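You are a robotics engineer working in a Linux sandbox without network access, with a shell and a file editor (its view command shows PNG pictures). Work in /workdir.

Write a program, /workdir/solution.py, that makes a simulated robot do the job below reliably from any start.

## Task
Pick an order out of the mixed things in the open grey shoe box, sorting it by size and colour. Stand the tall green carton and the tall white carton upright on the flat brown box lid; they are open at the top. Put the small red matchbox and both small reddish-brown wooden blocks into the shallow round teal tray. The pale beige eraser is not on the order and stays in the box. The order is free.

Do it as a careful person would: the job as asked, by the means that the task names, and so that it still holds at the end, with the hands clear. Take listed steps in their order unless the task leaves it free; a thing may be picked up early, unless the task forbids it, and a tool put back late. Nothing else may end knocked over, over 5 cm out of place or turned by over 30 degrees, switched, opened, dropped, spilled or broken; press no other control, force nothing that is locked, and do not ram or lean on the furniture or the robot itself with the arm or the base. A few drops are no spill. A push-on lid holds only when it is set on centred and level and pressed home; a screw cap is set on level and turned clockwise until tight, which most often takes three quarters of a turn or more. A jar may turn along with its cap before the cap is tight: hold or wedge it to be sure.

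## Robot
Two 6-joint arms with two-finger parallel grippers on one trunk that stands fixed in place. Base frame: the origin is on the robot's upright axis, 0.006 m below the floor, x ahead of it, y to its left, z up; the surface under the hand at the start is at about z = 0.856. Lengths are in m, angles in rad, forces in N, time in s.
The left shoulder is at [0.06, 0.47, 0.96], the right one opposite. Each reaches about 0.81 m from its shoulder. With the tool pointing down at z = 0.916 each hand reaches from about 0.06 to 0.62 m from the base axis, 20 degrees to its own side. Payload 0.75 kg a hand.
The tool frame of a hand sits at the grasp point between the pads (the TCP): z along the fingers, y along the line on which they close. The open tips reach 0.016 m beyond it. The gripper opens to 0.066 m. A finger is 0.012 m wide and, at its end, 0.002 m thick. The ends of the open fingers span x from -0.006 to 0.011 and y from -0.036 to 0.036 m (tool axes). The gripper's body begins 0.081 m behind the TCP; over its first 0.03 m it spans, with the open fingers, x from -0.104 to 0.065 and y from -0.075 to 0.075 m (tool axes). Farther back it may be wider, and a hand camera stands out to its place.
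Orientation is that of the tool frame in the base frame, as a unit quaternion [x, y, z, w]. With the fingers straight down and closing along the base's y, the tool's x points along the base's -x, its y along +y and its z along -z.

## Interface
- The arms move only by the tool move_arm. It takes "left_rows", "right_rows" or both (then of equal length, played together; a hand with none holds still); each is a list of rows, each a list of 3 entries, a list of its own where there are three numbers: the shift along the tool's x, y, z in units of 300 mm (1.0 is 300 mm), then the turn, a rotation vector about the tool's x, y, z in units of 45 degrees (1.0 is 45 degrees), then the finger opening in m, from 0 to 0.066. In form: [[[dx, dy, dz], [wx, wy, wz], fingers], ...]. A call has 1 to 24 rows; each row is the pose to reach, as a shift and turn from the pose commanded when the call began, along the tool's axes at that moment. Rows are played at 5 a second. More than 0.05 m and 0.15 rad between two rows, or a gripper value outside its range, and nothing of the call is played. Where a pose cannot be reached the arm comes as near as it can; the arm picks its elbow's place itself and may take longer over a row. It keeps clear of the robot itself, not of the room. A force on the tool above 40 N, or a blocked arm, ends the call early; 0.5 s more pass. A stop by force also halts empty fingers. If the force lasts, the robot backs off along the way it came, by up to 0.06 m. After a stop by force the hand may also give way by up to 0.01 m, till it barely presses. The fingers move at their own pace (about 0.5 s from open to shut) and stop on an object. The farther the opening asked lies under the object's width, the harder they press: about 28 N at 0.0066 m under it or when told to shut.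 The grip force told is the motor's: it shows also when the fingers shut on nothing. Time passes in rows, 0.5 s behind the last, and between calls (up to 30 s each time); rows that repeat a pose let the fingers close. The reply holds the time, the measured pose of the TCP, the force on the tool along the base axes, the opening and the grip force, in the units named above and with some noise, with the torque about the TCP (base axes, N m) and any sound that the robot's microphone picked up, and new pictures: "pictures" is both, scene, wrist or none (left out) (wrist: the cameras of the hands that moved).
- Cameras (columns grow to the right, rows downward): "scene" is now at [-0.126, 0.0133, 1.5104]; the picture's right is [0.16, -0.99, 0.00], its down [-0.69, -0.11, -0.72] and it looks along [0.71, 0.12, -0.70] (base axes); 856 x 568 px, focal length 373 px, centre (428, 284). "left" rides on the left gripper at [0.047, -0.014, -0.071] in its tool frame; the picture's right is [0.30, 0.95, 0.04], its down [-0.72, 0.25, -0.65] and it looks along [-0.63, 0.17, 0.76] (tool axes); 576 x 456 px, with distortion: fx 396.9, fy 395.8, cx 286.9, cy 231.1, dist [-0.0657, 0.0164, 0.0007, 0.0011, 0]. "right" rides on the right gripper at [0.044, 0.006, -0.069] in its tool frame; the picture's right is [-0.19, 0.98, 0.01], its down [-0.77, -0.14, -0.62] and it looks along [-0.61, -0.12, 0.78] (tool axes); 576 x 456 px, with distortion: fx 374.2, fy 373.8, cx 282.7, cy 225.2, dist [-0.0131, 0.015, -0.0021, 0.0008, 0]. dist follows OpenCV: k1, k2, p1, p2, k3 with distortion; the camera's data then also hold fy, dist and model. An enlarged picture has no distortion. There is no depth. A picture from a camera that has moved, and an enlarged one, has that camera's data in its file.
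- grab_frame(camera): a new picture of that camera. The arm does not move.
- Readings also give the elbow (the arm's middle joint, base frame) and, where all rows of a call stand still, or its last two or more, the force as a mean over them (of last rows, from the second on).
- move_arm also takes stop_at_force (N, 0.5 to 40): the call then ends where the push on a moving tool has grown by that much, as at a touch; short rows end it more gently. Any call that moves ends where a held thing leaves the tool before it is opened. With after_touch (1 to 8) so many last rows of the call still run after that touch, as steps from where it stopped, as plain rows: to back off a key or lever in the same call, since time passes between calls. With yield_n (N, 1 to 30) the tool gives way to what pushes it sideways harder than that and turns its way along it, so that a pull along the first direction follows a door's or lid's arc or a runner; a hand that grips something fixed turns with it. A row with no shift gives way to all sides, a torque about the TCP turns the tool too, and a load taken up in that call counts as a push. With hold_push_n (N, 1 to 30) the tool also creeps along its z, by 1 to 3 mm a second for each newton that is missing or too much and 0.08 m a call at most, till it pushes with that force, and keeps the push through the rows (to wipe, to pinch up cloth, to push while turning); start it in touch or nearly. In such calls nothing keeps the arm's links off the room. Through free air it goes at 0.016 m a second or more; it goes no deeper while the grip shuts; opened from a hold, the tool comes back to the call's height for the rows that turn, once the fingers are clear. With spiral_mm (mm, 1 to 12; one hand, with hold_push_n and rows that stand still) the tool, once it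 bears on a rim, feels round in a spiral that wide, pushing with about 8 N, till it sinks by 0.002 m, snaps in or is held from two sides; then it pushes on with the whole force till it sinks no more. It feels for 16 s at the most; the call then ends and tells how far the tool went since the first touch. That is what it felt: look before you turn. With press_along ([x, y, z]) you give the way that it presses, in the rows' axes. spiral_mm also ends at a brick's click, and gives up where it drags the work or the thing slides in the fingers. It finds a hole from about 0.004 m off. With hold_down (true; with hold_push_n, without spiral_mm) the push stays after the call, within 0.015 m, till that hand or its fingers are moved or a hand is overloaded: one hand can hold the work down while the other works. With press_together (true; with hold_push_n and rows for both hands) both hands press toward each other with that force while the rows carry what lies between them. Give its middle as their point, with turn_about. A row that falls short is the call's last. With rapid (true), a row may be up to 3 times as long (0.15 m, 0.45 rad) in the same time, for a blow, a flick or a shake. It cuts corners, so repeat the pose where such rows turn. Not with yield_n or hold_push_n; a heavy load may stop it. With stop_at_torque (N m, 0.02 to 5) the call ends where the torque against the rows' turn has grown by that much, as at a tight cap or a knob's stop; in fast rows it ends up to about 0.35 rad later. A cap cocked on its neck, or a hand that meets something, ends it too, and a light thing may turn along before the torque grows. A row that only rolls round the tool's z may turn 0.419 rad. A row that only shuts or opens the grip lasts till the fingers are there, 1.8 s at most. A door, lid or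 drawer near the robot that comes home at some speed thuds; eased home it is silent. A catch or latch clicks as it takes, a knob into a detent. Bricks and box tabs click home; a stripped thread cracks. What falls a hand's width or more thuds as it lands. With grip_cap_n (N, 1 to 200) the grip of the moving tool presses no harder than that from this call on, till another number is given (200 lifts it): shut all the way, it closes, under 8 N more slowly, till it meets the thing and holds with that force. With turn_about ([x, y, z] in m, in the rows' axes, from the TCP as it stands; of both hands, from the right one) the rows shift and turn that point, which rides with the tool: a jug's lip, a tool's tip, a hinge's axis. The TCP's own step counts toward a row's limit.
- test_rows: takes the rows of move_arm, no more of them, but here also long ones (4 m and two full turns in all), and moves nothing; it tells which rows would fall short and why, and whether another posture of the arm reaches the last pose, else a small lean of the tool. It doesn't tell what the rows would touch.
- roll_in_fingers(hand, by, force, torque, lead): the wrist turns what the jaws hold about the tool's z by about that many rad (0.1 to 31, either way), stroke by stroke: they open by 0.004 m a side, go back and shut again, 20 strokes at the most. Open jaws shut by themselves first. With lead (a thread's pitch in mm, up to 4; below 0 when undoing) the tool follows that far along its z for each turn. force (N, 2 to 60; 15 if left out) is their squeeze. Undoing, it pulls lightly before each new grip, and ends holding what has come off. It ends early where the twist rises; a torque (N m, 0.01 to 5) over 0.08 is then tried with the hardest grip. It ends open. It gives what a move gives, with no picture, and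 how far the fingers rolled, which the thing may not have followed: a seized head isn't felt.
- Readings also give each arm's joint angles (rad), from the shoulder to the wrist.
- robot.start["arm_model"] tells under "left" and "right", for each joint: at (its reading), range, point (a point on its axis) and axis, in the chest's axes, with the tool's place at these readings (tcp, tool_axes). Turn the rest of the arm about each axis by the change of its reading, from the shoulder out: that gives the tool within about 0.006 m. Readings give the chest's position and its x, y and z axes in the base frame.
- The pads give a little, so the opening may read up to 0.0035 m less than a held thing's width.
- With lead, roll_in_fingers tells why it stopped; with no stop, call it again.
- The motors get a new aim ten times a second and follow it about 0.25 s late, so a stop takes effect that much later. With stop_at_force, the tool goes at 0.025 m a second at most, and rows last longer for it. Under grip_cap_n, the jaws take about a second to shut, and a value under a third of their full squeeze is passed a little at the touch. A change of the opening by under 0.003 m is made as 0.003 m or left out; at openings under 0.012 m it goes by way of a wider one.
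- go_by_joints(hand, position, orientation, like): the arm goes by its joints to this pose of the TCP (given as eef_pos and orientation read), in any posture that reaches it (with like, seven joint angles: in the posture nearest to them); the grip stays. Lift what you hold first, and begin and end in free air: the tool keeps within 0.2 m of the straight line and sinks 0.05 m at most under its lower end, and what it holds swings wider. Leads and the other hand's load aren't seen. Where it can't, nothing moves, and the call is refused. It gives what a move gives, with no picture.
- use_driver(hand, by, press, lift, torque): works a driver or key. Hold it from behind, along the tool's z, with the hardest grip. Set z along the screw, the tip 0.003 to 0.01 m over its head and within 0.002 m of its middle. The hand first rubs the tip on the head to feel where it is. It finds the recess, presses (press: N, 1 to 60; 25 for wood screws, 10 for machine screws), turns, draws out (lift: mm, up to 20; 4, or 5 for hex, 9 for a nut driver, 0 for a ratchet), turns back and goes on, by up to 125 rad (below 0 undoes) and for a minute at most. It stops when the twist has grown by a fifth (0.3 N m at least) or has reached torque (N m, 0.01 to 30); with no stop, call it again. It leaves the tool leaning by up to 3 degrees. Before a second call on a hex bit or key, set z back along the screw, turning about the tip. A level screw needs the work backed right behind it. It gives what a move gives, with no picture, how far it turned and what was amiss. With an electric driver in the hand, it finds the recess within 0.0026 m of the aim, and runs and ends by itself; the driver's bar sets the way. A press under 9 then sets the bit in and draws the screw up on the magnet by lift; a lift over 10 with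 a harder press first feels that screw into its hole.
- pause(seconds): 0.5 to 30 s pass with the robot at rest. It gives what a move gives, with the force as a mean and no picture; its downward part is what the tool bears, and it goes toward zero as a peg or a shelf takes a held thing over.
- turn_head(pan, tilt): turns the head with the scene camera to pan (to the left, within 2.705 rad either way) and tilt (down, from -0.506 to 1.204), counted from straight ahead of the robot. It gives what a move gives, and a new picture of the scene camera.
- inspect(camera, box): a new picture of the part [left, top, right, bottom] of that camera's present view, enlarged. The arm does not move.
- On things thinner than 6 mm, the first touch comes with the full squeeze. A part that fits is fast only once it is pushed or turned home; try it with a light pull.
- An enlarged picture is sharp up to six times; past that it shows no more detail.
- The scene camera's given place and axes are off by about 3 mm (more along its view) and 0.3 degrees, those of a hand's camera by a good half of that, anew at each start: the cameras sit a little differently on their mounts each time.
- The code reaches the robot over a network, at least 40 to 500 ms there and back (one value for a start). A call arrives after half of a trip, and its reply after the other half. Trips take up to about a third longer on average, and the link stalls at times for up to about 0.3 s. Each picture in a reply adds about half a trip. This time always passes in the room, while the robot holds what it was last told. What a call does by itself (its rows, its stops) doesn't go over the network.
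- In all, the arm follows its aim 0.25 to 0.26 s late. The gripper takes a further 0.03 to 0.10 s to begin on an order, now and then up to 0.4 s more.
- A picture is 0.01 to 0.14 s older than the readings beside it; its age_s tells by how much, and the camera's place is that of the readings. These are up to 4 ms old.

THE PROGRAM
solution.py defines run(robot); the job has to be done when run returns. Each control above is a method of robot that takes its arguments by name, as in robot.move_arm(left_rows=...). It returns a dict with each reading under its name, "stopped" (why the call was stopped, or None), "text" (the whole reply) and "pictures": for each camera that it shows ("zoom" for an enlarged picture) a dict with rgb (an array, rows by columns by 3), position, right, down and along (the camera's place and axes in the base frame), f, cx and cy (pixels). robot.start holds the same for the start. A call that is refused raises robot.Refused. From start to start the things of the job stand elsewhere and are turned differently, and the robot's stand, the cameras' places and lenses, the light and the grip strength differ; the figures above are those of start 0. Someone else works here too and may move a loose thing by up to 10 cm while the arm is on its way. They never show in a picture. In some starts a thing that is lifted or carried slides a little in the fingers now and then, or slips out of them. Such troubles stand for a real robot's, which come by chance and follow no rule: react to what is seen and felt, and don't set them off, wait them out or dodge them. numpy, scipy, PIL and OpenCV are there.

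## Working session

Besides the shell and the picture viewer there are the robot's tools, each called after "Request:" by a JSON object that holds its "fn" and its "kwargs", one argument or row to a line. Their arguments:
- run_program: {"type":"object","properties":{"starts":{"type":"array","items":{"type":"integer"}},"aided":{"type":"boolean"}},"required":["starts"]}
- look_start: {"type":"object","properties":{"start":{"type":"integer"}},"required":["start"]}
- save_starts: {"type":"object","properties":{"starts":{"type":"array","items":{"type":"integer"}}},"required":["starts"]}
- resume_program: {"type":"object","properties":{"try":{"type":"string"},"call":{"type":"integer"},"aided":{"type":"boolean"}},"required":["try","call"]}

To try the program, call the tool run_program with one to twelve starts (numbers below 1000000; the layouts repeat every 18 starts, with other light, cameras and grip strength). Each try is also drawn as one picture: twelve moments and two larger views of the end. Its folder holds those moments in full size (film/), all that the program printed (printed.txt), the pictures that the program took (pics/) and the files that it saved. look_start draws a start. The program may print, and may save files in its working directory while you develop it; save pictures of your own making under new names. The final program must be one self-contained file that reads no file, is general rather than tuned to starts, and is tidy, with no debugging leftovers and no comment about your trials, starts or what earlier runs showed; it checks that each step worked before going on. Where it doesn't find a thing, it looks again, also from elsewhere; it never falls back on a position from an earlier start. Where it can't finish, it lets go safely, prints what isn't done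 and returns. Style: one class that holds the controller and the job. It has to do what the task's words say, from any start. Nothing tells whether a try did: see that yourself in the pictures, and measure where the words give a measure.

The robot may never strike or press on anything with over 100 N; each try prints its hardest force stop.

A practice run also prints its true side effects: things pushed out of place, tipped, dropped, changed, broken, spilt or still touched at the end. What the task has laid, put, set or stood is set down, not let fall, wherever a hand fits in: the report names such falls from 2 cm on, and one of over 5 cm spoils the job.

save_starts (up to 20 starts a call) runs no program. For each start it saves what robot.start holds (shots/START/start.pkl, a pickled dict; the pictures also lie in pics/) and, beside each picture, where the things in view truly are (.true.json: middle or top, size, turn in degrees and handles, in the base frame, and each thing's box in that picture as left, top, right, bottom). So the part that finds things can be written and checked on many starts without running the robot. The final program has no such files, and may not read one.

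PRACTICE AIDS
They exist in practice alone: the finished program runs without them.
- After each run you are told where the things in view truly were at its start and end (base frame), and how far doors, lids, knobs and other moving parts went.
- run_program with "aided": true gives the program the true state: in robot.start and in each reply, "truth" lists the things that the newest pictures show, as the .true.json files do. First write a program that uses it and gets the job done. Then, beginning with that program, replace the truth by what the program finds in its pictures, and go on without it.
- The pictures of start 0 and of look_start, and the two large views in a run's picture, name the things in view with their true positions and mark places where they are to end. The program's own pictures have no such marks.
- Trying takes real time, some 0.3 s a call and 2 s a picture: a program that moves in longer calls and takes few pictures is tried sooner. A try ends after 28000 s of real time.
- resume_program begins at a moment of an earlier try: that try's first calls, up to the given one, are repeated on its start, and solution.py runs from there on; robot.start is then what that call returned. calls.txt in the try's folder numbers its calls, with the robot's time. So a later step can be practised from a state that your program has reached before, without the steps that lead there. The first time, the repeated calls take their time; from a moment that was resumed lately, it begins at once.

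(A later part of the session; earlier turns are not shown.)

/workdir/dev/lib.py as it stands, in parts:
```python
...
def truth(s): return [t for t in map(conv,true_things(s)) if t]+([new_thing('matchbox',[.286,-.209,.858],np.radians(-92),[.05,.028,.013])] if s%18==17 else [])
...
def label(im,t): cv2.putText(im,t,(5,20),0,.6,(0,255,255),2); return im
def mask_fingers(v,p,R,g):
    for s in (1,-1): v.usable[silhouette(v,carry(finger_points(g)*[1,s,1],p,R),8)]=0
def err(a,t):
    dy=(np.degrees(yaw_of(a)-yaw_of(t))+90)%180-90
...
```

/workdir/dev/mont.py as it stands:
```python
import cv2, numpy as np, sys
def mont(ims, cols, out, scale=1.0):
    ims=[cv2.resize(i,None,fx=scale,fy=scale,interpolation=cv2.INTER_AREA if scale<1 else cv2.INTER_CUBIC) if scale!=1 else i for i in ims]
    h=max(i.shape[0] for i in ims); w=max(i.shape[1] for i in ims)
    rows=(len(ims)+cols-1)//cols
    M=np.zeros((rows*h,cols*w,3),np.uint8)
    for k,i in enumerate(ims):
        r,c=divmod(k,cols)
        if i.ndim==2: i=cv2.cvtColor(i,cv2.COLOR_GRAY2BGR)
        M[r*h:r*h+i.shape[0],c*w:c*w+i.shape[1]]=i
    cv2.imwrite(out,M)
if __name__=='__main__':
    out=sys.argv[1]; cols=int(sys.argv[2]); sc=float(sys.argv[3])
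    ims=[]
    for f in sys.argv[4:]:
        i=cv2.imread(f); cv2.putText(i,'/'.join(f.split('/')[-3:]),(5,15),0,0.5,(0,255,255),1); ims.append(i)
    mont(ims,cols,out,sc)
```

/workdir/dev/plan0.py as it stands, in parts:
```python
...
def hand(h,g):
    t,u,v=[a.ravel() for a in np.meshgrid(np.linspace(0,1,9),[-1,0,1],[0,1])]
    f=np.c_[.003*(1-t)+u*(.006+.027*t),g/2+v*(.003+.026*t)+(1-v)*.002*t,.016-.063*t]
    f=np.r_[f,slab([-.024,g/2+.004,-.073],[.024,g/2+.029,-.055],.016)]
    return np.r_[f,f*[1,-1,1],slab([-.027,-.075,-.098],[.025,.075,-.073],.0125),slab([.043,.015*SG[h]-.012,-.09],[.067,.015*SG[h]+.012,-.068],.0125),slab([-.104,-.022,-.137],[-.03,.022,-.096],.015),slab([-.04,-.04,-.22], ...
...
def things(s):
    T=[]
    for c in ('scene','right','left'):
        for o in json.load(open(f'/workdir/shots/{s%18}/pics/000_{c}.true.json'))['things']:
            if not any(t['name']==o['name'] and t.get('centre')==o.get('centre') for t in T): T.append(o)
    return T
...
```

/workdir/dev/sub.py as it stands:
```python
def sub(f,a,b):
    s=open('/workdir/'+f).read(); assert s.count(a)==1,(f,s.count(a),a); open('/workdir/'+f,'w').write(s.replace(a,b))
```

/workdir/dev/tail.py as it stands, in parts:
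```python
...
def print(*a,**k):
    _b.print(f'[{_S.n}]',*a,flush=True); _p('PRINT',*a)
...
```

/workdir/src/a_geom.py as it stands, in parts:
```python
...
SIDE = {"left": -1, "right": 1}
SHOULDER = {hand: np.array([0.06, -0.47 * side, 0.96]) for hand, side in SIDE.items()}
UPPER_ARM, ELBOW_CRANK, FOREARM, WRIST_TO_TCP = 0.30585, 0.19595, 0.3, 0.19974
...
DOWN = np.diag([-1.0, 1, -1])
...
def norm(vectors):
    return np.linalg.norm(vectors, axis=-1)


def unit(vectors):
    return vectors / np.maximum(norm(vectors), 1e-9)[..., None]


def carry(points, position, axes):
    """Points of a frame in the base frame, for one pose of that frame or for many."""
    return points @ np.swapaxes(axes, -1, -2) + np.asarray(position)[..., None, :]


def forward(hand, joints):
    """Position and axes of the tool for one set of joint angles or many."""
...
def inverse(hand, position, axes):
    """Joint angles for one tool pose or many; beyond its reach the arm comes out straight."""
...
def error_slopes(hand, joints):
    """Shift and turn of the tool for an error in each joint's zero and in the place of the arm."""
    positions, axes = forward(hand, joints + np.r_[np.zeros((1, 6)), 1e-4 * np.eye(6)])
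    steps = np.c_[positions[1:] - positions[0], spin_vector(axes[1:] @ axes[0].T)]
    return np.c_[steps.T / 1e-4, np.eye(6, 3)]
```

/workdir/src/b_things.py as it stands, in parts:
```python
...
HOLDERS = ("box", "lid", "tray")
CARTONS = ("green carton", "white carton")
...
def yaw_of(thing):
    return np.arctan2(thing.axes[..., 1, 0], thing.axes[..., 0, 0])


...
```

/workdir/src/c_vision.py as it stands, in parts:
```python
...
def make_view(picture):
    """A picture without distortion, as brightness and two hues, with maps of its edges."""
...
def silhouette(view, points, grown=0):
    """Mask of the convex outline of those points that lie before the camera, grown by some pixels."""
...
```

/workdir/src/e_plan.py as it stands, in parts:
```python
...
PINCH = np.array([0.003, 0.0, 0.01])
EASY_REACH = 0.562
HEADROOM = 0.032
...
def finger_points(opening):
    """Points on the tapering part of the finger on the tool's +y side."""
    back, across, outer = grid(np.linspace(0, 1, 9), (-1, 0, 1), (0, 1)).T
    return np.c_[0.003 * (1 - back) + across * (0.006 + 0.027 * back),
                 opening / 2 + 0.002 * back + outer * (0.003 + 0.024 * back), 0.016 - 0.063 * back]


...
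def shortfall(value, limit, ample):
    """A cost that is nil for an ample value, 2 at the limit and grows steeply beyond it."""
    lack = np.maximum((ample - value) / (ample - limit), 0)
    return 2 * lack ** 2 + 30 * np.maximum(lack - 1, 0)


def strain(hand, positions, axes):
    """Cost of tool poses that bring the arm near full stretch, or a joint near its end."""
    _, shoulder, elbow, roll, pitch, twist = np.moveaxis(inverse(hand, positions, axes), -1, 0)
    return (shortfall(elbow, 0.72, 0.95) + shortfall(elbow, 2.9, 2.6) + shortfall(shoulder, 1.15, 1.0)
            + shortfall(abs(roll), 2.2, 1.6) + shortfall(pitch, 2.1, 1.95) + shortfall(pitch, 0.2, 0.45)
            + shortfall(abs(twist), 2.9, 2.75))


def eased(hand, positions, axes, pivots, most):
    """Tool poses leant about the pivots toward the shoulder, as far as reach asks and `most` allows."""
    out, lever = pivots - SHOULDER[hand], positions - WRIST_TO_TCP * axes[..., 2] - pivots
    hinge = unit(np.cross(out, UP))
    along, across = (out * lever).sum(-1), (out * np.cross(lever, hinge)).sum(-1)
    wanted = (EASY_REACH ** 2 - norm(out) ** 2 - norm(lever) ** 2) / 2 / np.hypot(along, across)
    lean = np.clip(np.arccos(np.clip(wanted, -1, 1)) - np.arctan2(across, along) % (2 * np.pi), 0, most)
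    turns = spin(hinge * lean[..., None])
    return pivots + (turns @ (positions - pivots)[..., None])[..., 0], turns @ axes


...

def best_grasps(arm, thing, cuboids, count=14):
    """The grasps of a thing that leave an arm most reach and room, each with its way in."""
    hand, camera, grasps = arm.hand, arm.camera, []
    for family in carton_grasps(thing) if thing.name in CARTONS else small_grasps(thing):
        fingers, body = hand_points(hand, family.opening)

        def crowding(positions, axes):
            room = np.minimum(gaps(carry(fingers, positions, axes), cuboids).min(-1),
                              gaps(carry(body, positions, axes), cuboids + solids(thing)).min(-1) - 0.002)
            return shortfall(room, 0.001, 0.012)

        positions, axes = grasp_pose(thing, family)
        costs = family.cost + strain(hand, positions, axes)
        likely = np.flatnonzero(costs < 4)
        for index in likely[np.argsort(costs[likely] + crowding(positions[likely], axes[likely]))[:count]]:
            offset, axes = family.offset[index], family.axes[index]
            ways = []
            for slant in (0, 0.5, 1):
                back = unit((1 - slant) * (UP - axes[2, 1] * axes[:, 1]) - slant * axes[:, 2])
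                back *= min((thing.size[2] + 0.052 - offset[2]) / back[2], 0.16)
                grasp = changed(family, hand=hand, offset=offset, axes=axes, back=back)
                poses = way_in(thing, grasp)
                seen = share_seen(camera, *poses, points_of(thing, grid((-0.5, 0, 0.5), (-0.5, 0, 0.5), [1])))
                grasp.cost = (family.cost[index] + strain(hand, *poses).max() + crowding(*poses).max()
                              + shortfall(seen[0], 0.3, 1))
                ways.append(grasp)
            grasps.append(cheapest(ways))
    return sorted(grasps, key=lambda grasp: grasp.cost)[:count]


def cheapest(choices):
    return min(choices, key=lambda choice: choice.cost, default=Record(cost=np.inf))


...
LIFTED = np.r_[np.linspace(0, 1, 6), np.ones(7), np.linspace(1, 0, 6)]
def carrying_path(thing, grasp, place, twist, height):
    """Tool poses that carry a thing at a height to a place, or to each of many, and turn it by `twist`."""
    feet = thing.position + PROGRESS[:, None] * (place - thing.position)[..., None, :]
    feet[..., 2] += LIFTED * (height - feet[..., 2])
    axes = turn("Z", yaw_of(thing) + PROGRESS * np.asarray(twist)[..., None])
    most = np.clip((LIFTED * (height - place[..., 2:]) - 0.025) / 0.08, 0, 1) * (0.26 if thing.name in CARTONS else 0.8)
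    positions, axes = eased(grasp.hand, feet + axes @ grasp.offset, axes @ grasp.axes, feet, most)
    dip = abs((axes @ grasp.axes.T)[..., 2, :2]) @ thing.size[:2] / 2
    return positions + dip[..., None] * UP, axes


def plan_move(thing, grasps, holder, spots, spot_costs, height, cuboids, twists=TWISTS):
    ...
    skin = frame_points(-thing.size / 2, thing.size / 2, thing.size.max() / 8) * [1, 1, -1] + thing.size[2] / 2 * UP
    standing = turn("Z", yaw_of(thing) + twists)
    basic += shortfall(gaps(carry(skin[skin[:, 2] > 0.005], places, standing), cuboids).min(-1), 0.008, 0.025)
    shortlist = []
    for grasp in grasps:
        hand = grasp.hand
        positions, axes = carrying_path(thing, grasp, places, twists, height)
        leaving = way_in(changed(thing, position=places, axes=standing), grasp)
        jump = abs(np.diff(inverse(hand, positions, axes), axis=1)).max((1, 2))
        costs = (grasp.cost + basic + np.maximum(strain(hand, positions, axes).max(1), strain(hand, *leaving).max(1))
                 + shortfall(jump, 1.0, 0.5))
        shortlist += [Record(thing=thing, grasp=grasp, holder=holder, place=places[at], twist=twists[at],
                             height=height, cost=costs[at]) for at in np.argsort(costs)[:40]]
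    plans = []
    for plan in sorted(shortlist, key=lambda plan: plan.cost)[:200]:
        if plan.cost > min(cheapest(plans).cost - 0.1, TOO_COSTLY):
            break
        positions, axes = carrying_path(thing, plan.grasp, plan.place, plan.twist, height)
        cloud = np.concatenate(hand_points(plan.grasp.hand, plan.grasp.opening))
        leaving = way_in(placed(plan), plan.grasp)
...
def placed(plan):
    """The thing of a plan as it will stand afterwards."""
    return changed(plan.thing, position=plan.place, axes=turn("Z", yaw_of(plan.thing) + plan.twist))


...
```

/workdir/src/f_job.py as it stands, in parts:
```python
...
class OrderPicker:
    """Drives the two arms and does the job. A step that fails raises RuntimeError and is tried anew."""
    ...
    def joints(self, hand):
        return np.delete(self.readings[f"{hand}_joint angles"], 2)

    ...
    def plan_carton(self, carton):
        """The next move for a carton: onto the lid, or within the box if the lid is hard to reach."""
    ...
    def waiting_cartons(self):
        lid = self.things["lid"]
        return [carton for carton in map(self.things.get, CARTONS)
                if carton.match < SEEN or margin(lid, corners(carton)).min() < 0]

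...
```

```bash
cd /workdir && cat > dev/f1.py <<'E'
exec(open('/workdir/dev/lib.py').read())
np.set_printoptions(precision=2,suppress=True,linewidth=220)
import matplotlib; matplotlib.use('Agg'); import matplotlib.pyplot as plt
E
python3 -c "import matplotlib" 2>&1; cat > dev/f1.py <<'E'
exec(open('/workdir/dev/lib.py').read())
np.set_printoptions(precision=2,suppress=True,linewidth=220)
for f in sorted(glob.glob('runs/011_*/moves.pkl')):
    L=pickle.load(open(f,'rb'))
    for h in SIDE:
        R=[r for r in L if r['hand']==h and r['n']>8]
        if len(R)<20: continue
        tau=np.array([error_slopes(h,r['q'])[:,:6].T@np.r_[r['F'],r['M']] for r in R]); dq=np.array([r['q']-r['cmd'] for r in R])
        K=[np.polyfit(dq[:,j],tau[:,j],1) for j in range(6)]
        res=[np.std(tau[:,j]-np.polyval(K[j],dq[:,j])) for j in range(6)]
        print(f[5:17],h[0],len(R),'K',np.array(K)[:,0],'b',np.array(K)[:,1],'res',np.array(res),'|tau|90',np.percentile(abs(tau),80,axis=0))
E
python3 dev/f1.py; for s in 7 2 3; do tail -8 runs/011_start$s/log.txt | cut -c1-150; done
```

```text
Traceback (most recent call last):
  File "<string>", line 1, in <module>
    import matplotlib
ModuleNotFoundError: No module named 'matplotlib'
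011_start11/ l 64 K [ 123.19  134.12  349.71   44.48 -155.98    3.83] b [-0.11 -1.84 -1.75 -0.1   0.98  0.  ] res [1.63 1.85 1.95 0.84 2.15 0.04] |tau|90 [1.82 3.15 4.88 1.07 3.54 0.05]
011_start11/ r 113 K [ 45.12 161.37 382.34  43.19 -28.81   6.72] b [ 0.01 -2.39 -2.14  0.    0.14  0.01] res [0.62 1.94 1.71 0.33 1.72 0.05] |tau|90 [0.69 3.41 5.02 0.42 2.56 0.07]
011_start13/ l 71 K [275.88  98.52 369.76  51.95 -81.27   3.17] b [ 0.16 -1.62 -2.01 -0.3   0.14  0.01] res [1.2  2.27 2.48 0.62 2.52 0.05] |tau|90 [1.67 3.25 5.23 0.86 3.54 0.06]
011_start13/ r 86 K [ 24.17  36.43 333.34   1.56  33.18   4.56] b [-0.07 -0.16 -1.03  0.08  1.09  0.01] res [0.74 2.16 2.92 0.24 3.05 0.05] |tau|90 [0.74 2.91 5.8  0.28 4.55 0.07]
011_start16/ l 60 K [136.7  121.7  326.13  28.22 -93.79   1.68] b [-0.02 -1.56 -1.94 -0.06  0.48  0.02] res [1.12 1.61 1.87 0.52 1.79 0.05] |tau|90 [1.2  3.1  4.43 0.67 2.81 0.07]
011_start16/ r 116 K [ 17.35 115.97 398.89  27.94  10.02   1.8 ] b [ 0.25 -2.27 -1.87 -0.08  0.07  0.  ] res [0.74 2.27 2.28 0.33 2.11 0.05] |tau|90 [0.81 3.42 5.17 0.4  2.88 0.06]
011_start2/m l 47 K [ 116.96  114.75  354.98   40.28 -100.32    2.24] b [-0.42 -1.33 -0.99 -0.05  1.19  0.01] res [1.25 2.08 2.41 0.59 2.19 0.04] |tau|90 [1.49 2.98 5.6  0.74 3.39 0.06]
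011_start2/m r 30 K [ 157.21   26.76  549.13   78.3  -541.4     3.38] b [ 0.35 -0.85 -3.09 -0.16  1.14 -0.01] res [0.85 3.59 1.98 0.25 2.32 0.03] |tau|90 [1.   5.58 7.15 0.4  4.47 0.04]
011_start3/m l 47 K [ -3.4  125.15 264.06  46.57 130.16   1.81] b [-0.09 -2.16 -1.66 -0.2  -0.49  0.02] res [0.93 2.27 3.45 0.58 2.37 0.05] |tau|90 [1.   3.07 5.6  0.79 3.48 0.07]
011_start5/m l 60 K [207.37 119.24 365.7   38.41 -88.11   5.51] b [-0.09 -1.08 -1.95 -0.    0.78  0.01] res [0.79 1.8  2.14 0.51 1.84 0.04] |tau|90 [1.02 2.68 4.39 0.59 2.8  0.06]
011_start5/m r 90 K [ 57.7  124.39 421.51  29.19 -23.3    1.26] b [ 0.13 -1.84 -1.33 -0.06  0.76  0.  ] res [0.7  2.17 1.93 0.3  2.16 0.05] |tau|90 [0.81 3.23 5.45 0.4  3.74 0.07]
011_start6/m l 55 K [ 178.09   94.61  397.27   33.88 -117.02    3.8 ] b [ 0.01 -1.57 -3.07 -0.04  0.12 -0.  ] res [1.12 2.26 2.09 0.44 2.28 0.03] |tau|90 [1.7  3.04 5.09 0.6  3.34 0.05]
011_start6/m r 114 K [  26.12  117.27  421.06   37.38 -101.58    3.38] b [ 0.23 -2.01 -2.3  -0.1   0.45  0.  ] res [0.67 2.54 2.16 0.36 2.4  0.04] |tau|90 [0.78 3.64 5.98 0.49 3.87 0.06]
011_start7/m l 71 K [ 228.76   80.66  451.19   68.24 -189.54    6.02] b [-0.11 -1.2  -3.13 -0.09  0.42  0.01] res [1.69 2.46 2.62 0.56 2.94 0.03] |tau|90 [2.34 3.05 5.41 0.9  4.11 0.05]
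[ 81 211.2]   l [ 323  -68 1011] lag [ 0  0 -1] F [ 0 -3  6] M -0.2 w 66 sag 
[ 82 213.1]   l [332 -69 995] lag [-1  0 -2] F [ 0 -4  6] M -0.17 w 66 sag 
[ 83 214.6]   fingers left 0 0.0485 22.4
[ 84 216.7]   l [ 331  -69 1014] lag [ -2   0 -12] F [ -4  16 -12] M 0.16 w 48 sag [ 1 31  2 17  4 -6]
[ 85 218.2]   l [ 332  -69 1015] lag [  0   0 -11] F [ -2   1 -10] M -0.16 w 48 sag [ 0 43  5 24  6 -8]
[ 86 219.5] TEXT stopped in row 4 (left hand): the force on the tool passed its limit at 40 N (the readings are from after the stop); the commanded po
[ 86 219.5] PRINT Setback: the left arm stopped: stopped in row 4 (left hand): the force on the tool passed its limit at 40 N (the readings are from a
[ 86 219.5] PRINT END real 220 cpu 35
[ 88 205.9]   l [ 330  -26 1000] lag [ 1  1 -1] F [ 0 -1  5] M -0.26 w 66 sag 
[ 89 207.6]   l [330 -25 984] lag [ 0  2 -2] F [-1  0  5] M -0.31 w 66 sag 
[ 90 209.1]   fingers left 0 0.0498 21.5
[ 91 211.1]   l [ 330  -25 1005] lag [  0   2 -10] F [ -4  18 -14] M 0.34 w 50 sag [-2 27  6 12  2 -1]
[ 92 212.5]   l [ 329  -26 1006] lag [-1  1 -9] F [ -2   5 -12] M -0.1 w 50 sag [-4 37  8 20  7 -4]
[ 93 214.7] TEXT stopped in row 8 (left hand): the force on the tool passed its limit at 40 N (the readings are from after the stop); the commanded po
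[ 93 214.7] PRINT Setback: the left arm stopped: stopped in row 8 (left hand): the force on the tool passed its limit at 40 N (the readings are from a
[ 93 214.7] PRINT END real 216 cpu 26
[ 55 132.7]   l [ 335  -86 1019] lag [ 1  1 -1] F [-1 -2  5] M -0.18 w 66 sag 
[ 56 134.5]   l [344 -89 999] lag [ 1  1 -4] F [-4  9  3] M -0.18 w 66 sag 
[ 57 136.3]   l [354 -91 980] lag [ 1  1 -5] F [-8 23 -1] M -0.18 w 66 sag 
[ 58 138.6]   fingers left 0 0.0477 19.6
[ 59 140.6]   l [354 -92 995] lag [  1   0 -21] F [ -3   9 -13] M 0.17 w 48 sag [ 0 42  4 17  5 -5]
[ 60 142.0]   l [354 -92 995] lag [  2   0 -20] F [  5 -13 -14] M 0.28 w 48 sag [-2 66  5 25  8 -9]
[ 60 142.0] PRINT Setback: the white carton has caught on something
[ 60 142.0] PRINT END real 145 cpu 17
```

```bash
cd /workdir && cat > dev/f1.py <<'E'
exec(open('/workdir/dev/lib.py').read())
np.set_printoptions(precision=2,suppress=True,linewidth=220)
def feats(h,r,mode):
    J=error_slopes(h,r['q'])[:,:6]; dq=r['q']-r['cmd']; p,A=forward(h,r['q'])
    if mode=='full': G=np.linalg.inv(J.T)[:3]
    if mode=='pinv': G=np.linalg.pinv(J[:3].T)
    if mode=='three': G=np.c_[np.linalg.inv(J[:3,:3].T),np.zeros((3,3))]
    if mode=='wrist':
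        Jw=J[:3]+np.cross(J[3:].T,-WRIST_TO_TCP*A[:,2]).T
        G=np.c_[np.linalg.inv(Jw[:3,:3].T),np.zeros((3,3))]
    if isinstance(mode,float): G=(np.linalg.inv(J@J.T+mode**2*np.eye(6))@J)[:3]
    return G*dq
for mode in ('full','pinv','three','wrist',.03,.1):
  print(mode)
  for f in sorted(glob.glob('runs/011_*/moves.pkl'))[:3]:
    L=pickle.load(open(f,'rb'))
    for h in SIDE:
        R=[r for r in L if r['hand']==h and r['n']>8]
        if len(R)<20: continue
        X=np.concatenate([feats(h,r,mode) for r in R]); y=np.concatenate([r['F'] for r in R])
        K=np.linalg.lstsq(X,y,rcond=None)[0]
        print('  ',f[5:17],h[0],len(R),'K',K,'res',np.std(y-X@K).round(2),np.std(y).round(2))
E
python3 dev/f1.py
```

```text
full
   011_start11/ l 64 K [103.39  73.87 160.93   3.12  65.55 -22.08] res 4.88 8.22
   011_start11/ r 113 K [ 48.07  96.73 179.19 -73.05 233.08  -6.09] res 4.1 7.23
   011_start13/ l 71 K [ 74.96  85.63 152.01   4.59 -16.28  10.46] res 5.43 8.59
   011_start13/ r 86 K [ -11.81   85.6   148.73   86.54 -178.63    7.62] res 5.97 9.72
   011_start16/ l 60 K [ 62.79  69.5  131.12 -11.49  30.09 -25.5 ] res 4.83 7.05
   011_start16/ r 116 K [ 34.75  84.27 188.51  33.13  25.2    1.73] res 4.85 7.45
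pinv
   011_start11/ l 64 K [ 2.45e+02  1.14e+02  4.54e+02 -1.52e+02  6.72e+01 -1.14e+13] res 5.64 8.22
   011_start11/ r 113 K [7.29e+01 1.33e+02 3.94e+02 6.93e+01 2.41e+02 8.24e+12] res 4.29 7.23
   011_start13/ l 71 K [ 2.21e+02  1.16e+02  3.98e+02  1.10e+01  1.43e+01 -2.32e+13] res 6.32 8.59
   011_start13/ r 86 K [ 6.03e+01  1.26e+02  4.64e+02  4.72e+01  3.97e+02 -8.21e+12] res 6.07 9.72
   011_start16/ l 60 K [1.42e+02 1.11e+02 3.19e+02 5.11e+01 2.52e+01 1.41e+12] res 5.03 7.05
   011_start16/ r 116 K [ 3.05e+01  1.10e+02  4.70e+02  3.20e+01  2.74e+02 -4.42e+12] res 4.72 7.45
three
   011_start11/ l 64 K [254.73  93.8  215.21   0.     0.     0.  ] res 5.4 8.22
   011_start11/ r 113 K [ 48.2  119.11 235.11   0.     0.     0.  ] res 4.96 7.23
   011_start13/ l 71 K [204.43  92.51 205.55   0.     0.     0.  ] res 6.07 8.59
   011_start13/ r 86 K [ 32.44  86.03 234.27   0.     0.     0.  ] res 6.65 9.72
   011_start16/ l 60 K [ 92.67  89.78 183.8    0.     0.     0.  ] res 4.92 7.05
   011_start16/ r 116 K [ 42.97  88.94 245.38   0.     0.     0.  ] res 5.38 7.45
wrist
   011_start11/ l 64 K [169.9   76.56 162.9    0.     0.     0.  ] res 4.93 8.22
   011_start11/ r 113 K [ 44.74 109.35 194.87   0.     0.     0.  ] res 4.44 7.23
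   011_start13/ l 71 K [ 72.51  84.97 151.42   0.     0.     0.  ] res 5.42 8.59
   011_start13/ r 86 K [ 28.11  77.48 145.19   0.     0.     0.  ] res 6.38 9.72
   011_start16/ l 60 K [ 61.1   70.53 132.5    0.     0.     0.  ] res 4.86 7.05
   011_start16/ r 116 K [ 45.61  85.67 190.85   0.     0.     0.  ] res 4.83 7.45
0.03
   011_start11/ l 64 K [ 98.2   80.02 175.67  11.46  76.89 -20.99] res 4.83 8.22
   011_start11/ r 113 K [ 48.86  99.84 186.58 -75.42 240.74  -5.98] res 4.1 7.23
   011_start13/ l 71 K [ 70.92  91.05 164.71  10.39  -5.08  13.61] res 5.4 8.59
   011_start13/ r 86 K [ -13.06   89.9   162.35  102.58 -177.81    3.59] res 6.04 9.72
   011_start16/ l 60 K [ 62.09  74.64 141.65  -4.81  40.65 -25.57] res 4.78 7.05
   011_start16/ r 116 K [ 35.57  87.53 199.22  35.11  35.14   1.93] res 4.86 7.45
0.1
   011_start11/ l 64 K [ 70.88 122.31 298.05  80.08 161.96  -3.75] res 4.75 8.22
   011_start11/ r 113 K [ 53.46 123.79 254.13 -90.67 311.68  -5.15] res 4.1 7.23
   011_start13/ l 71 K [ 23.9  129.82 276.53  63.96  99.03  43.84] res 5.38 8.59
   011_start13/ r 86 K [ -21.9   116.24  286.66  203.38 -122.64  -17.33] res 6.5 9.72
   011_start16/ l 60 K [ 59.01 111.69 229.89  52.21 117.24 -22.11] res 4.55 7.05
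   011_start16/ r 116 K [ 37.22 110.26 289.54  71.22 126.63   1.18] res 4.97 7.45
```

```bash
cd /workdir && cat > dev/f2.py <<'E'
exec(open('/workdir/dev/lib.py').read())
np.set_printoptions(precision=2,suppress=True,linewidth=220)
L=pickle.load(open('runs/011_start3/moves.pkl','rb'))
h='left'; prev=None
for r in L:
    if r['hand']!=h or r['n']<9: continue
    J=error_slopes(h,r['q'])[:,:6]; p,A=forward(h,r['q']); Jw=J[:3]+np.cross(J[3:].T,-WRIST_TO_TCP*A[:,2]).T
    print(r['n'],f"el{r['q'][2]:.2f}",'F',np.rint(r['F']).astype(int),'tw',(Jw.T@r['F'])[:3],'tt',(J[:3].T@r['F'])[:3],'dq',np.rint(1000*(r['q']-r['cmd'])).astype(int)[:5],'mv',np.rint(1000*(r['q']-prev)).astype(int)[:5] if prev is not None else '', 'H' if r['opening']==0 else '')
    prev=r['q']
E
python3 dev/f2.py
```

```text
12 el0.91 F [ -9  22 -12] tw [ 0.08 -2.71  1.42] tt [-0.15  2.21  6.34] dq [-4 13 -7  3 22] mv  
13 el0.91 F [ -9  22 -13] tw [-0.03 -2.47  1.62] tt [-0.3   2.62  6.71] dq [-4 13 -7  3 22] mv [0 0 0 0 0] 
14 el0.97 F [ 5 -6  6] tw [ 0.01 -0.22 -1.29] tt [-0.59 -2.1  -3.16] dq [ 3 19  0 -2  2] mv [-305   12   61  522  -18] 
15 el0.97 F [ 6 -7  7] tw [-0.12  0.   -1.36] tt [-0.87 -2.15 -3.5 ] dq [ 3 19  0 -2  2] mv [0 0 0 0 0] 
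16 el0.96 F [-11  18 -12] tw [-0.34 -1.4   2.07] tt [0.1  3.37 6.83] dq [-3 10 13  5  5] mv [  91   -3   -5 -316  107] 
17 el0.95 F [-2  7 -1] tw [-0.51 -1.73 -0.12] tt [-0.89 -0.42  1.18] dq [-2 10  6  3  6] mv [  96    5  -16 -332  101] 
18 el0.93 F [ 4 -8  9] tw [-0.14 -1.17 -1.93] tt [ 0.66 -3.32 -4.08] dq [ 0 13 -1 -3  7] mv [  85   42  -12 -291  136] 
19 el0.94 F [  5 -10   9] tw [-0.14 -0.63 -1.89] tt [ 0.85 -3.15 -4.41] dq [ 0 13  2 -3  3] mv [ 0  0  3  0 -4] 
20 el0.94 F [-4  8 -2] tw [ 0.42 -1.47  0.22] tt [-0.27  0.13  1.82] dq [ 3  3  7  2 -3] mv [-5 38  2 22 -1] 
21 el0.94 F [ 2 -3  6] tw [-0.16 -1.74 -1.48] tt [ 0.1  -2.68 -2.42] dq [ 2  1  9  1 -6] mv [-4 26  0  4 21] 
22 el0.97 F [ 1 -4  6] tw [ 0.16 -1.9  -1.64] tt [ 0.51 -2.92 -2.66] dq [ 2  3  1 -3 -2] mv [ -1  14  31   0 -14] 
23 el1.03 F [  8 -17   8] tw [ 0.1   0.71 -2.12] tt [ 1.69 -2.93 -5.77] dq [ 2 30 -4  8  9] mv [  0   0  60  -2 -40] 
24 el1.08 F [  7 -17   7] tw [ 0.29  0.99 -2.08] tt [ 1.92 -2.6  -5.67] dq [  0  35 -10  10  10] mv [ -2  -1  52  -7 -48] 
25 el1.14 F [  5 -11   4] tw [ 0.25  0.92 -1.3 ] tt [ 1.34 -1.39 -3.61] dq [ 0 29 -1 11  1] mv [  0   0  61 -10 -54] 
26 el1.15 F [ 4 -7  3] tw [-0.28  0.5  -0.95] tt [ 0.41 -1.06 -2.51] dq [ 0 27  1 -2  1] mv [  0  -2   2 -13   0] H
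27 el1.06 F [ -6  16 -15] tw [-0.45  3.09  4.3 ] tt [-1.96  6.9   8.1 ] dq [ 0 29 26  5 -6] mv [  0   2 -86  30  86] H
28 el1.04 F [ 3 -6 -3] tw [-0.28  3.16  1.03] tt [0.23 2.27 0.13] dq [ 0 33 24  9 -4] mv [  2   0 -19   0   5] H
29 el0.88 F [  2   0 -16] tw [-0.93  7.21  4.48] tt [-1.05  8.42  5.69] dq [-2 62 21 12  1] mv [  22 -114 -162  -23  122] H
30 el0.87 F [ 5 -9 -8] tw [-0.65  7.19  3.28] tt [0.14 6.35 2.44] dq [ 0 67 11 10  7] mv [  0 -15  -9  -1   2] H
31 el1.58 F [ 13 -11   7] tw [ 0.24  4.38 -0.88] tt [ 1.02  0.86 -4.39] dq [ 2 40  6  6  4] mv [-511 -610  712  265 -168] H
32 el1.58 F [ 0 -1 -7] tw [0.17 2.12 2.  ] tt [0.26 2.7  2.58] dq [-2 19 10  4  4] mv [-2  0  0 -2  7] H
34 el1.90 F [ 2 -2  4] tw [ 0.1  -0.51 -1.22] tt [ 0.23 -1.26 -1.98] dq [-3  8  4  8  6] mv [   2    2  323  -49 -296] H
35 el1.94 F [2 0 4] tw [-0.28 -0.67 -1.09] tt [-0.32 -1.23 -1.65] dq [-3  3  6  7  4] mv [  2  14  40 -10 -40] H
36 el1.97 F [1 0 3] tw [-0.07 -0.73 -1.05] tt [-0.05 -1.22 -1.55] dq [-2  0 12  7  0] mv [  1   0  23  -5 -23] H
37 el1.98 F [1 0 4] tw [-0.21 -1.1  -1.23] tt [-0.27 -1.55 -1.68] dq [-2  2 11  7  0] mv [  0   5  16  -6 -19] H
38 el1.99 F [ 2 -2  6] tw [ 0.11 -1.19 -1.93] tt [ 0.25 -2.18 -2.92] dq [0 4 4 7 1] mv [  2   6  10  -7 -18] H
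39 el2.00 F [ 2 -4 15] tw [ 0.54 -3.08 -4.57] tt [ 0.94 -5.31 -6.8 ] dq [ 0  0 -6 -1  7] mv [  0   0   7 -14 -14] H
40 el2.01 F [ 1 -1 19] tw [ 0.05 -5.01 -5.71] tt [ 0.14 -7.26 -7.95] dq [ -2 -11 -10  -4   9] mv [ -2  -7  12 -10 -17] H
41 el2.02 F [ 8 -3  2] tw [-0.72  1.27 -1.05] tt [-0.63 -0.17 -2.48] dq [ 4 10  8 -4 -2] mv [ 4 -2  4 -4 -4] H
42 el2.02 F [ 7 -5  4] tw [-0.22  0.97 -1.67] tt [ 0.1  -0.83 -3.46] dq [ 4 10  8 -7 -2] mv [ 0  0  0 -3  0] 
43 el1.69 F [-10   8 -12] tw [-0.08 -0.95  3.06] tt [-0.63  2.35  6.37] dq [-2 -3 21 -4 -5] mv [ -10   -5 -327   99  339] 
44 el1.70 F [13 -6  9] tw [ 0.13  2.95 -1.73] tt [ 0.53 -0.37 -5.04] dq [ 2 23  0  2  1] mv [-220  -91    7  100  106] 
45 el1.71 F [12 -4  7] tw [ 0.24  3.13 -1.  ] tt [ 0.43  0.32 -3.81] dq [ 6 25  1 -3 -2] mv [-220  -94   16   91   98] 
46 el1.73 F [10  2 10] tw [-0.29  2.05 -1.84] tt [-0.55 -0.65 -4.53] dq [-2 18  2  0  0] mv [-231 -105   18   99  103] 
48 el1.45 F [-12   7 -12] tw [-0.34 -1.88  2.27] tt [-1.2   1.54  5.7 ] dq [-2 -2 14  8  5] mv [ 484  373 -278 -339  -65] 
49 el1.19 F [-11  15 -10] tw [-0.01 -2.06  1.94] tt [-2.11  1.36  5.36] dq [ 0  3 17  4  4] mv [ 485  365 -263 -347  -69] 
50 el1.00 F [ 1 -5  7] tw [ 0.1  -2.53 -2.18] tt [ 0.93 -3.6  -3.24] dq [ 0  2  0 11  3] mv [ 457  347 -191 -314  -84] 
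51 el1.00 F [ 0 -5  7] tw [ 0.28 -2.57 -2.15] tt [ 1.07 -3.58 -3.17] dq [ 0  2  2 11  3] mv [0 0 2 0 0] 
52 el1.01 F [0 0 5] tw [ 0.28 -2.55 -1.5 ] tt [ 0.35 -2.88 -1.83] dq [ 6  8 -3  9  8] mv [-19  37   9 -17 -12] 
53 el1.03 F [-1  4  3] tw [ 0.14 -2.58 -0.89] tt [-0.54 -2.28 -0.59] dq [ 5 11 -8 13 14] mv [-21  16  17  -7 -33] 
54 el1.05 F [-1  1  4] tw [ 0.36 -2.35 -1.14] tt [ 0.18 -2.46 -1.25] dq [ 3  6  1 10  4] mv [-19  19  23 -16 -44] 
55 el1.06 F [-1 -2  5] tw [ 0.92 -2.56 -1.6 ] tt [ 1.23 -3.06 -2.1 ] dq [ 2  1  8  9 -1] mv [-18  23  16 -14 -37] 
56 el1.06 F [-4  9  3] tw [ 0.64 -2.66 -0.23] tt [-0.69 -1.8   0.63] dq [ 2  7  5 11  1] mv [-17  36   0 -11 -29] 
57 el1.05 F [-8 23 -1] tw [ 0.96 -2.28  1.88] tt [-2.54  0.46  4.62] dq [ 4 15  1  8 12] mv [-14  41 -11 -17 -18] 
58 el1.05 F [-4 11  1] tw [ 0.57 -1.79  0.53] tt [-1.1  -0.56  1.75] dq [ 2 15  1  8  7] mv [-2  0  0  0 -5] H
59 el0.99 F [ -3   9 -13] tw [0.17 5.56 4.23] tt [-1.27  7.58  6.26] dq [ 2 60 10 18  2] mv [  0   0 -61  54  44] H
60 el0.99 F [  5 -13 -14] tw [-0.8   9.54  3.5 ] tt [1.19 8.93 2.89] dq [-1 84 11 25  4] mv [ 0  0  0 -3  0] H
```

```bash
cd /workdir && cat > dev/f3.py <<'E'
exec(open('/workdir/dev/lib.py').read())
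np.set_printoptions(precision=1,suppress=True,linewidth=220)
D=[]
for f in sorted(glob.glob('runs/011_*/moves.pkl')):
    L=pickle.load(open(f,'rb')); cur=[]
    for r in L:
        if r['n']<9: continue
        h=r['hand']; p,A=forward(h,r['q']); w=unit(p-WRIST_TO_TCP*A[:,2]-SHOULDER[h]); load=r['opening']==0 and p[2]>.95 and r['w']>.04 and (h=='left' or r['n']<70)
        F=np.array(r['F']); D.append([r['q'][2],F@w,norm(F),load])
        if load: cur.append(f"{r['q'][2]:.2f}/{1000*(r['q']-r['cmd'])[1]:.0f},{1000*(r['q']-r['cmd'])[2]:.0f}/{F@w:.0f},{norm(F):.0f}")
        elif cur: print(f[14:16],h[0],' '.join(cur[:8])); cur=[]
    if cur: print(f[14:16],'END',' '.join(cur))
D=np.array(D)
for lo,hi in zip([.7,.9,1,1.1,1.25,1.5,1.8],[.9,1,1.1,1.25,1.5,1.8,2.2]):
    for load in (0,1):
        d=D[(D[:,0]>lo)&(D[:,0]<hi)&(D[:,3]==load)]
        if len(d): print(lo,hi,load,len(d),np.sort(d[:,1])[:3],np.sort(d[:,1])[-3:],np.sort(d[:,2])[-3:])
E
python3 dev/f3.py
```

```text
11 l 1.04/10,-6/-1,5 0.96/25,20/-28,28 0.95/35,21/-7,9 0.89/68,12/-7,15 0.90/65,6/17,21 1.77/33,7/12,16 1.77/7,17/-5,6 2.06/5,5/2,3
11 r 1.58/5,3/2,5 1.58/24,24/-18,18 1.56/27,21/-19,20 1.49/53,24/-8,16 1.49/56,23/-5,14 1.20/16,22/-28,28 1.20/14,21/-25,25
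11 l 1.04/5,0/1,5 0.97/43,22/-18,20 0.96/58,15/-11,16 0.93/65,19/-7,16 1.55/50,-1/17,20 1.57/38,10/14,17 1.81/8,4/3,3 1.84/12,-2/2,2
13 l 1.28/7,8/-8,10 1.17/30,18/-23,24 1.17/41,18/-9,12 0.91/67,14/6,14 0.91/61,9/24,27 1.60/43,4/14,17 1.93/31,1/7,11 1.96/11,2/3,4
13 l 1.18/11,-1/-11,12 1.13/61,21/-6,15 1.11/69,18/-4,15 0.92/67,13/7,16 1.86/48,-5/13,18 1.87/31,-1/5,9 2.11/8,5/2,3 2.12/8,2/2,4
16 l 1.25/8,2/-5,7 1.18/46,22/-12,15 1.17/62,17/-6,15 0.96/67,14/-6,14 1.78/39,4/12,15 1.78/18,9/2,4 2.09/2,5/1,3 2.12/9,2/1,2
16 r 1.34/8,-1/-2,6 1.33/25,19/-16,17 1.25/43,11/-14,16 1.03/17,17/-29,29 1.10/19,-4/3,4 1.09/25,15/-24,24 1.11/16,1/20,21 1.11/13,-8/17,19
16 l 1.07/5,1/2,6 1.00/41,12/-16,18 1.00/54,11/-8,12 0.97/59,13/13,17 1.52/48,-1/16,20 1.79/6,0/2,3 1.82/4,1/2,3 1.83/4,-2/1,3
2/ l 1.16/6,0/-2,5 1.07/40,14/-19,20 1.07/48,18/15,17 0.90/67,16/2,14 0.90/66,16/1,12 1.80/39,-0/12,15 1.81/19,6/6,7 2.11/7,1/3,3
2/ r 1.36/12,3/3,4 1.35/25,20/-20,21 1.25/41,9/-18,20 1.01/16,23/-31,31 1.08/21,-1/5,5 1.08/25,21/-23,24 1.09/25,5/7,8
2/ END 1.07/6,1/-13,14 0.99/41,13/-22,23 0.98/51,15/-9,13
3/ l 1.15/27,1/9,9 1.06/29,26/-22,23 1.04/33,24/4,7 0.88/62,21/-9,16 0.87/67,11/3,13 1.58/40,6/16,18 1.58/19,10/-5,7 1.90/8,4/4,4
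3/ END 1.05/15,1/-11,12 0.99/60,10/-13,16 0.99/84,11/10,20
5/ l 1.10/18,0/-3,4 1.01/10,26/-27,27 0.99/19,16/-26,26 0.89/53,18/11,15 1.52/32,7/12,15 1.86/24,4/7,10 1.90/6,7/3,4 1.92/2,4/2,2
5/ l 1.09/5,6/-10,11 1.00/44,11/-17,18 1.00/55,12/-7,11 0.90/67,20/-3,14 0.89/63,23/-3,14 1.76/36,8/11,14 1.76/14,5/-3,5 2.05/6,8/0,1
6/ l 1.02/4,4/0,6 0.91/16,22/-30,30 0.90/26,16/-25,25 0.88/56,15/11,16 1.62/38,4/11,15 1.95/23,4/6,9 1.99/5,4/2,3 2.00/6,5/5,5
6/ r 1.38/7,-4/5,9 1.38/24,17/-19,20 1.30/43,19/-14,17 1.06/14,22/-29,29 1.12/14,4/6,7 1.11/23,18/-25,25 1.13/17,5/-6,6 1.13/14,-10/18,19
6/ l 1.11/5,3/16,18 1.02/42,17/-14,16 1.02/56,15/18,21 0.91/54,17/16,19 1.35/47,1/16,18 1.66/6,4/2,3 1.69/7,2/3,3 1.71/6,5/1,2
7/ l 1.14/31,8/15,15 1.04/11,32/-29,29 1.01/19,18/-30,30 0.87/71,16/-5,15 0.87/69,10/3,14 1.57/43,0/13,16 1.58/23,5/6,7 1.93/40,5/10,16
7/ END 0.96/5,6/12,13 0.88/46,9/-19,20 0.88/58,11/-4,11
0.7 0.9 0 6 [-27.6 -27.3 -25.1] [-24.7 -24.5  -6.7] [25.2 27.6 27.8]
0.7 0.9 1 12 [-19.  -9.  -7.] [10.7 10.9 16.6] [15.6 20.2 20.9]
0.9 1 0 169 [-28.2 -28.1 -27.7] [26.3 27.2 29.6] [28.4 28.7 30.5]
0.9 1 1 23 [-29.6 -28.  -26.3] [12.9 15.6 24.4] [27.  28.1 29.7]
1 1.1 0 88 [-27.1 -26.3 -26.2] [24.7 25.7 26.5] [26.6 27.3 27.5]
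1 1.1 1 24 [-30.6 -30.3 -29.4] [ 7.3 14.9 17.6] [29.4 30.4 30.6]
1.1 1.25 0 103 [-24.8 -23.9 -23.8] [23.7 24.4 24.4] [25.1 25.2 25.4]
1.1 1.25 1 23 [-27.7 -25.2 -25.1] [16.8 17.6 20.2] [25.2 25.2 27.8]
1.25 1.5 0 133 [-21.1 -20.9 -20.8] [21.4 21.9 23.2] [22.  22.7 24.1]
1.25 1.5 1 12 [-20.3 -19.5 -16.2] [ 3.   4.7 15.6] [18.4 19.6 20.8]
1.5 1.8 0 167 [-18.  -17.3 -17.2] [16.4 17.  17.2] [18.  18.2 19.2]
1.5 1.8 1 26 [-18.9 -17.6  -5. ] [15.7 16.1 16.7] [19.7 19.8 20.4]
1.8 2.2 0 107 [-7.1 -6.6 -6.5] [13.6 13.8 13.9] [20.8 33.  35.8]
1.8 2.2 1 90 [-5.6 -1.8  0.2] [16.  18.3 20.6] [20.3 21.5 27. ]
```

```bash
cd /workdir && python3 - <<'E'
s=open('dev/lib.py').read()
s=s.replace('''def mask_fingers(v,p,R,g):
    for s in (1,-1): v.usable[silhouette(v,carry(finger_points(g)*[1,s,1],p,R),8)]=0
''','')
s+='''
def fake(s):
    st=pickle.load(open(f'/workdir/shots/{s}/start.pkl','rb'))
    me=OrderPicker(Record(start=st,Refused=ValueError)); T=truth(s)
    me.things={t.name:t for t in T if t.name in HOLDERS+CARTONS}; me.small=[t for t in T if t.name not in me.things]
    for t in T: t.match=.9
    return me
def load(f):
    d=pickle.load(open(f,'rb')); A=d['axes']
    v=make_view(dict(rgb=cv2.imdecode(d['png'],1),f=d['f'],cx=d['centre'][0]+.5,cy=d['centre'][1]+.5,position=d['eye'],right=A[:,0],down=A[:,1],along=A[:,2]))
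    v.usable=cv2.imdecode(d['usable'],0); return v,Record(**d)
def mm(x): return np.rint(np.asarray(x)*1000).astype(int)
def desc(t): return f'{t.name}{mm(t.position)} y{np.degrees(yaw_of(t)):.0f} s{mm(t.size)} m{t.match:.2f}'
'''
open('dev/lib.py','w').write(s)
E
cat > dev/t8.py <<'E'
exec(open('/workdir/dev/lib.py').read())
from multiprocessing import Pool
def one(s):
    me=fake(s); me.small=[]; out=f'{s:2d}'; t0=time.time()
    for k in range(6):
        w=me.waiting_cartons()
        if not w: break
        p=cheapest(me.plan_carton(c) for c in w)
        if p.cost>99: out+=' NONE'; break
        g=p.grasp; P,A=carrying_path(p.thing,g,p.place,p.twist,p.height); q=inverse(g.hand,P,A)
        e=np.rint(Rotation.from_matrix(g.axes@DOWN).as_euler("ZXY",degrees=True)).astype(int)
        out+=f' | {g.hand[0]} {p.thing.name[0]}>{p.holder.name[0]} c{p.cost:.1f} t{e[2]},{e[1]} tw{np.degrees(p.twist):.0f} el{q[0,2]:.2f},{q[:6,2].min():.2f},{q[6:,2].min():.2f}'
        me.things[p.thing.name]=placed(p)
    return out+f' {time.time()-t0:.0f}s'
with Pool(2) as P:
    for r in P.imap(one,[int(a) for a in sys.argv[1:]] or range(18)): print(r)
E
OMP_NUM_THREADS=1 python3 dev/t8.py
```

```text
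 0 | l g>l c2.8 t-6,-3 tw0 el1.09,0.88,0.90 | l w>l c0.4 t42,0 tw0 el1.34,0.94,0.98 2s
 1 | l g>l c0.7 t36,0 tw15 el1.66,1.19,1.32 | l w>l c0.5 t42,0 tw0 el1.24,0.93,0.95 7s
 2 | l g>l c0.8 t30,0 tw0 el1.07,0.90,0.93 | r w>b c3.2 t12,0 tw0 el1.33,1.24,1.01 | l w>l c0.5 t42,0 tw0 el1.04,0.91,0.93 8s
 3 | l g>l c0.4 t36,0 tw0 el1.12,0.90,0.92 | l w>l c0.6 t60,0 tw15 el1.06,0.93,0.94 6s
 4 | l g>l c2.7 t30,3 tw0 el1.02,0.90,0.92 | r w>b c2.9 t42,0 tw-15 el1.57,1.50,1.01 | l w>l c0.4 t42,0 tw15 el1.37,0.95,0.99 4s
 5 | l g>l c0.8 t0,0 tw0 el1.15,0.89,0.92 | l w>l c0.3 t36,0 tw0 el1.08,0.92,0.94 8s
 6 | l g>l c1.5 t30,0 tw0 el1.01,0.90,0.92 | r w>b c2.4 t24,0 tw0 el1.36,1.28,1.04 | l w>l c0.3 t30,0 tw0 el1.10,0.92,0.93 10s
 7 | l g>l c0.4 t30,0 tw0 el1.19,0.90,0.93 | l w>l c1.7 t60,3 tw15 el0.98,0.91,0.94 9s
 8 | l g>l c0.6 t18,0 tw30 el1.38,0.92,0.95 | l w>l c0.3 t42,0 tw15 el1.62,1.24,1.34 1s
 9 | l g>l c0.5 t12,0 tw15 el1.39,0.93,0.96 | l w>l c0.3 t36,0 tw0 el1.10,0.93,0.95 8s
10 | l g>l c1.6 t24,0 tw0 el1.04,0.88,0.91 | l w>l c0.5 t48,0 tw15 el1.07,0.91,0.93 6s
11 | l g>l c0.7 t42,0 tw0 el1.04,0.90,0.93 | r w>b c2.8 t24,0 tw-15 el1.55,1.47,1.18 | l w>l c0.6 t54,0 tw0 el1.05,0.92,0.94 5s
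12 | l g>l c0.3 t36,0 tw0 el1.31,0.94,0.96 | r w>b c2.3 t12,0 tw0 el1.39,1.30,1.02 | l w>l c0.2 t30,0 tw0 el1.12,0.93,0.94 11s
13 | l g>l c0.6 t36,0 tw0 el1.35,0.93,0.96 | l w>l c0.4 t54,0 tw0 el1.17,0.94,0.96 2s
14 | l g>l c0.4 t36,0 tw0 el1.19,0.92,0.94 | r w>b c2.5 t18,0 tw0 el1.45,1.37,1.13 | l w>l c0.4 t36,0 tw0 el1.03,0.91,0.93 7s
15 | l g>l c0.1 t6,0 tw15 el1.36,0.92,0.94 | l w>l c0.1 t18,0 tw0 el1.30,0.93,0.95 10s
16 | l g>l c0.6 t30,0 tw0 el1.17,0.91,0.94 | r w>b c2.4 t24,0 tw0 el1.32,1.24,1.00 | l w>l c0.3 t42,0 tw0 el1.08,0.93,0.94 7s
17 | l g>l c0.5 t42,0 tw0 el1.13,0.91,0.94 | r w>b c3.2 t24,0 tw0 el1.68,1.59,1.31 | l w>l c0.7 t66,0 tw0 el1.02,0.92,0.94 5s
```

```bash
cd /workdir && python3 - <<'E'
exec(open('dev/sub.py').read())
sub('src/e_plan.py','EASY_REACH = 0.562','EASY_REACH, LOADED_REACH = 0.556, 0.53')
sub('src/e_plan.py','def eased(hand, positions, axes, pivots, most):','def eased(hand, positions, axes, pivots, most, reach=EASY_REACH):')
sub('src/e_plan.py','wanted = (EASY_REACH ** 2','wanted = (reach ** 2')
sub('src/e_plan.py','''    most = np.clip((LIFTED * (height - place[..., 2:]) - 0.025) / 0.08, 0, 1) * (0.26 if thing.name in CARTONS else 0.8)
    positions, axes = eased(grasp.hand, feet + axes @ grasp.offset, axes @ grasp.axes, feet, most)
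''','''    lean, reach = (0.35, LOADED_REACH) if thing.name in CARTONS else (0.9, EASY_REACH)
    lean *= np.clip((LIFTED * (height - place[..., 2:]) - 0.02) / 0.1, 0, 1)
    positions, axes = eased(grasp.hand, feet + axes @ grasp.offset, axes @ grasp.axes, feet, lean, reach)
''')
sub('src/e_plan.py','''        jump = abs(np.diff(inverse(hand, positions, axes), axis=1)).max((1, 2))
        costs = (grasp.cost + basic + np.maximum(strain(hand, positions, axes).max(1), strain(hand, *leaving).max(1))
                 + shortfall(jump, 1.0, 0.5))
''','''        joints = inverse(hand, positions, axes)
        costs = (grasp.cost + basic + np.maximum(strain(hand, positions, axes).max(1), strain(hand, *leaving).max(1))
                 + shortfall(abs(np.diff(joints, axis=1)).max((1, 2)), 1.0, 0.5)
                 + shortfall(joints[..., 2].min(1), 0.9, 1.2) * (thing.name in CARTONS))
''')
sub('src/e_plan.py','def best_grasps(arm, thing, cuboids, count=14):','def best_grasps(arm, thing, cuboids, count=24):')
E
OMP_NUM_THREADS=1 python3 dev/t8.py
```

```text
 0 | l g>l c3.2 t12,3 tw15 el1.21,1.13,1.14 | l w>l c0.5 t42,0 tw0 el1.34,1.17,1.18 5s
 1 | l g>l c0.7 t36,0 tw15 el1.66,1.21,1.32 | l w>l c0.5 t42,0 tw0 el1.24,1.16,1.17 12s
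 2 | l g>l c1.0 t42,0 tw0 el1.22,1.15,1.17 | r w>l c2.0 t42,0 tw45 el1.68,1.25,0.97 11s
 3 | l g>l c0.6 t42,0 tw0 el1.23,1.15,1.17 | l w>l c1.0 t66,0 tw15 el1.12,1.08,1.18 10s
 4 | l g>l c4.0 t36,3 tw0 el1.08,1.01,1.16 | r w>b c3.1 t54,0 tw-15 el1.71,1.65,1.18 | l w>l c0.5 t42,0 tw15 el1.37,1.18,1.18 10s
 5 | l g>l c0.9 t12,0 tw0 el1.29,1.14,1.16 | l w>l c0.5 t48,0 tw0 el1.19,1.14,1.18 12s
 6 | l g>l c2.4 t30,3 tw0 el1.11,1.04,1.16 | r w>l c1.7 t48,0 tw45 el1.66,1.30,0.99 14s
 7 | l g>l c0.5 t30,0 tw0 el1.19,1.12,1.15 | r w>b c2.9 t36,0 tw0 el1.57,1.50,1.22 | l w>l c0.3 t36,0 tw0 el1.22,1.16,1.17 17s
 8 | l g>l c0.6 t18,0 tw30 el1.38,1.14,1.16 | l w>l c0.3 t42,0 tw15 el1.62,1.24,1.34 2s
 9 | l g>l c0.5 t30,0 tw0 el1.60,1.19,1.24 | l w>l c0.5 t48,0 tw0 el1.17,1.13,1.19 11s
10 | l g>l c2.0 t30,3 tw0 el1.21,1.14,1.16 | l w>l c0.7 t54,0 tw15 el1.15,1.10,1.17 5s
11 | l g>l c0.8 t66,0 tw0 el1.27,1.17,1.20 | r w>l c0.7 t48,0 tw30 el1.88,1.49,1.12 7s
12 | l g>l c0.4 t36,0 tw0 el1.31,1.16,1.18 | r w>b c2.6 t18,0 tw0 el1.47,1.39,1.16 | l w>l c0.4 t42,0 tw0 el1.19,1.14,1.18 17s
13 | l g>l c0.6 t30,0 tw15 el1.25,1.14,1.15 | l w>l c0.6 t54,0 tw15 el1.17,1.13,1.18 4s
14 | l g>l c0.5 t42,0 tw0 el1.29,1.16,1.18 | r w>b c2.7 t18,0 tw0 el1.45,1.37,1.17 | l w>l c0.6 t54,0 tw0 el1.21,1.17,1.18 14s
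15 | l g>l c0.2 t6,0 tw15 el1.36,1.14,1.16 | l w>l c0.1 t18,0 tw0 el1.30,1.15,1.16 10s
16 | l g>l c0.6 t36,0 tw0 el1.26,1.15,1.17 | r w>b c2.8 t36,0 tw-15 el1.52,1.45,1.20 | l w>l c0.3 t42,0 tw0 el1.20,1.15,1.18 12s
17 | l g>l c0.5 t48,0 tw0 el1.23,1.15,1.17 | r w>b c3.4 t24,0 tw-30 el1.68,1.59,1.20 | l w>l c0.6 t48,0 tw15 el1.20,1.15,1.17 11s
```

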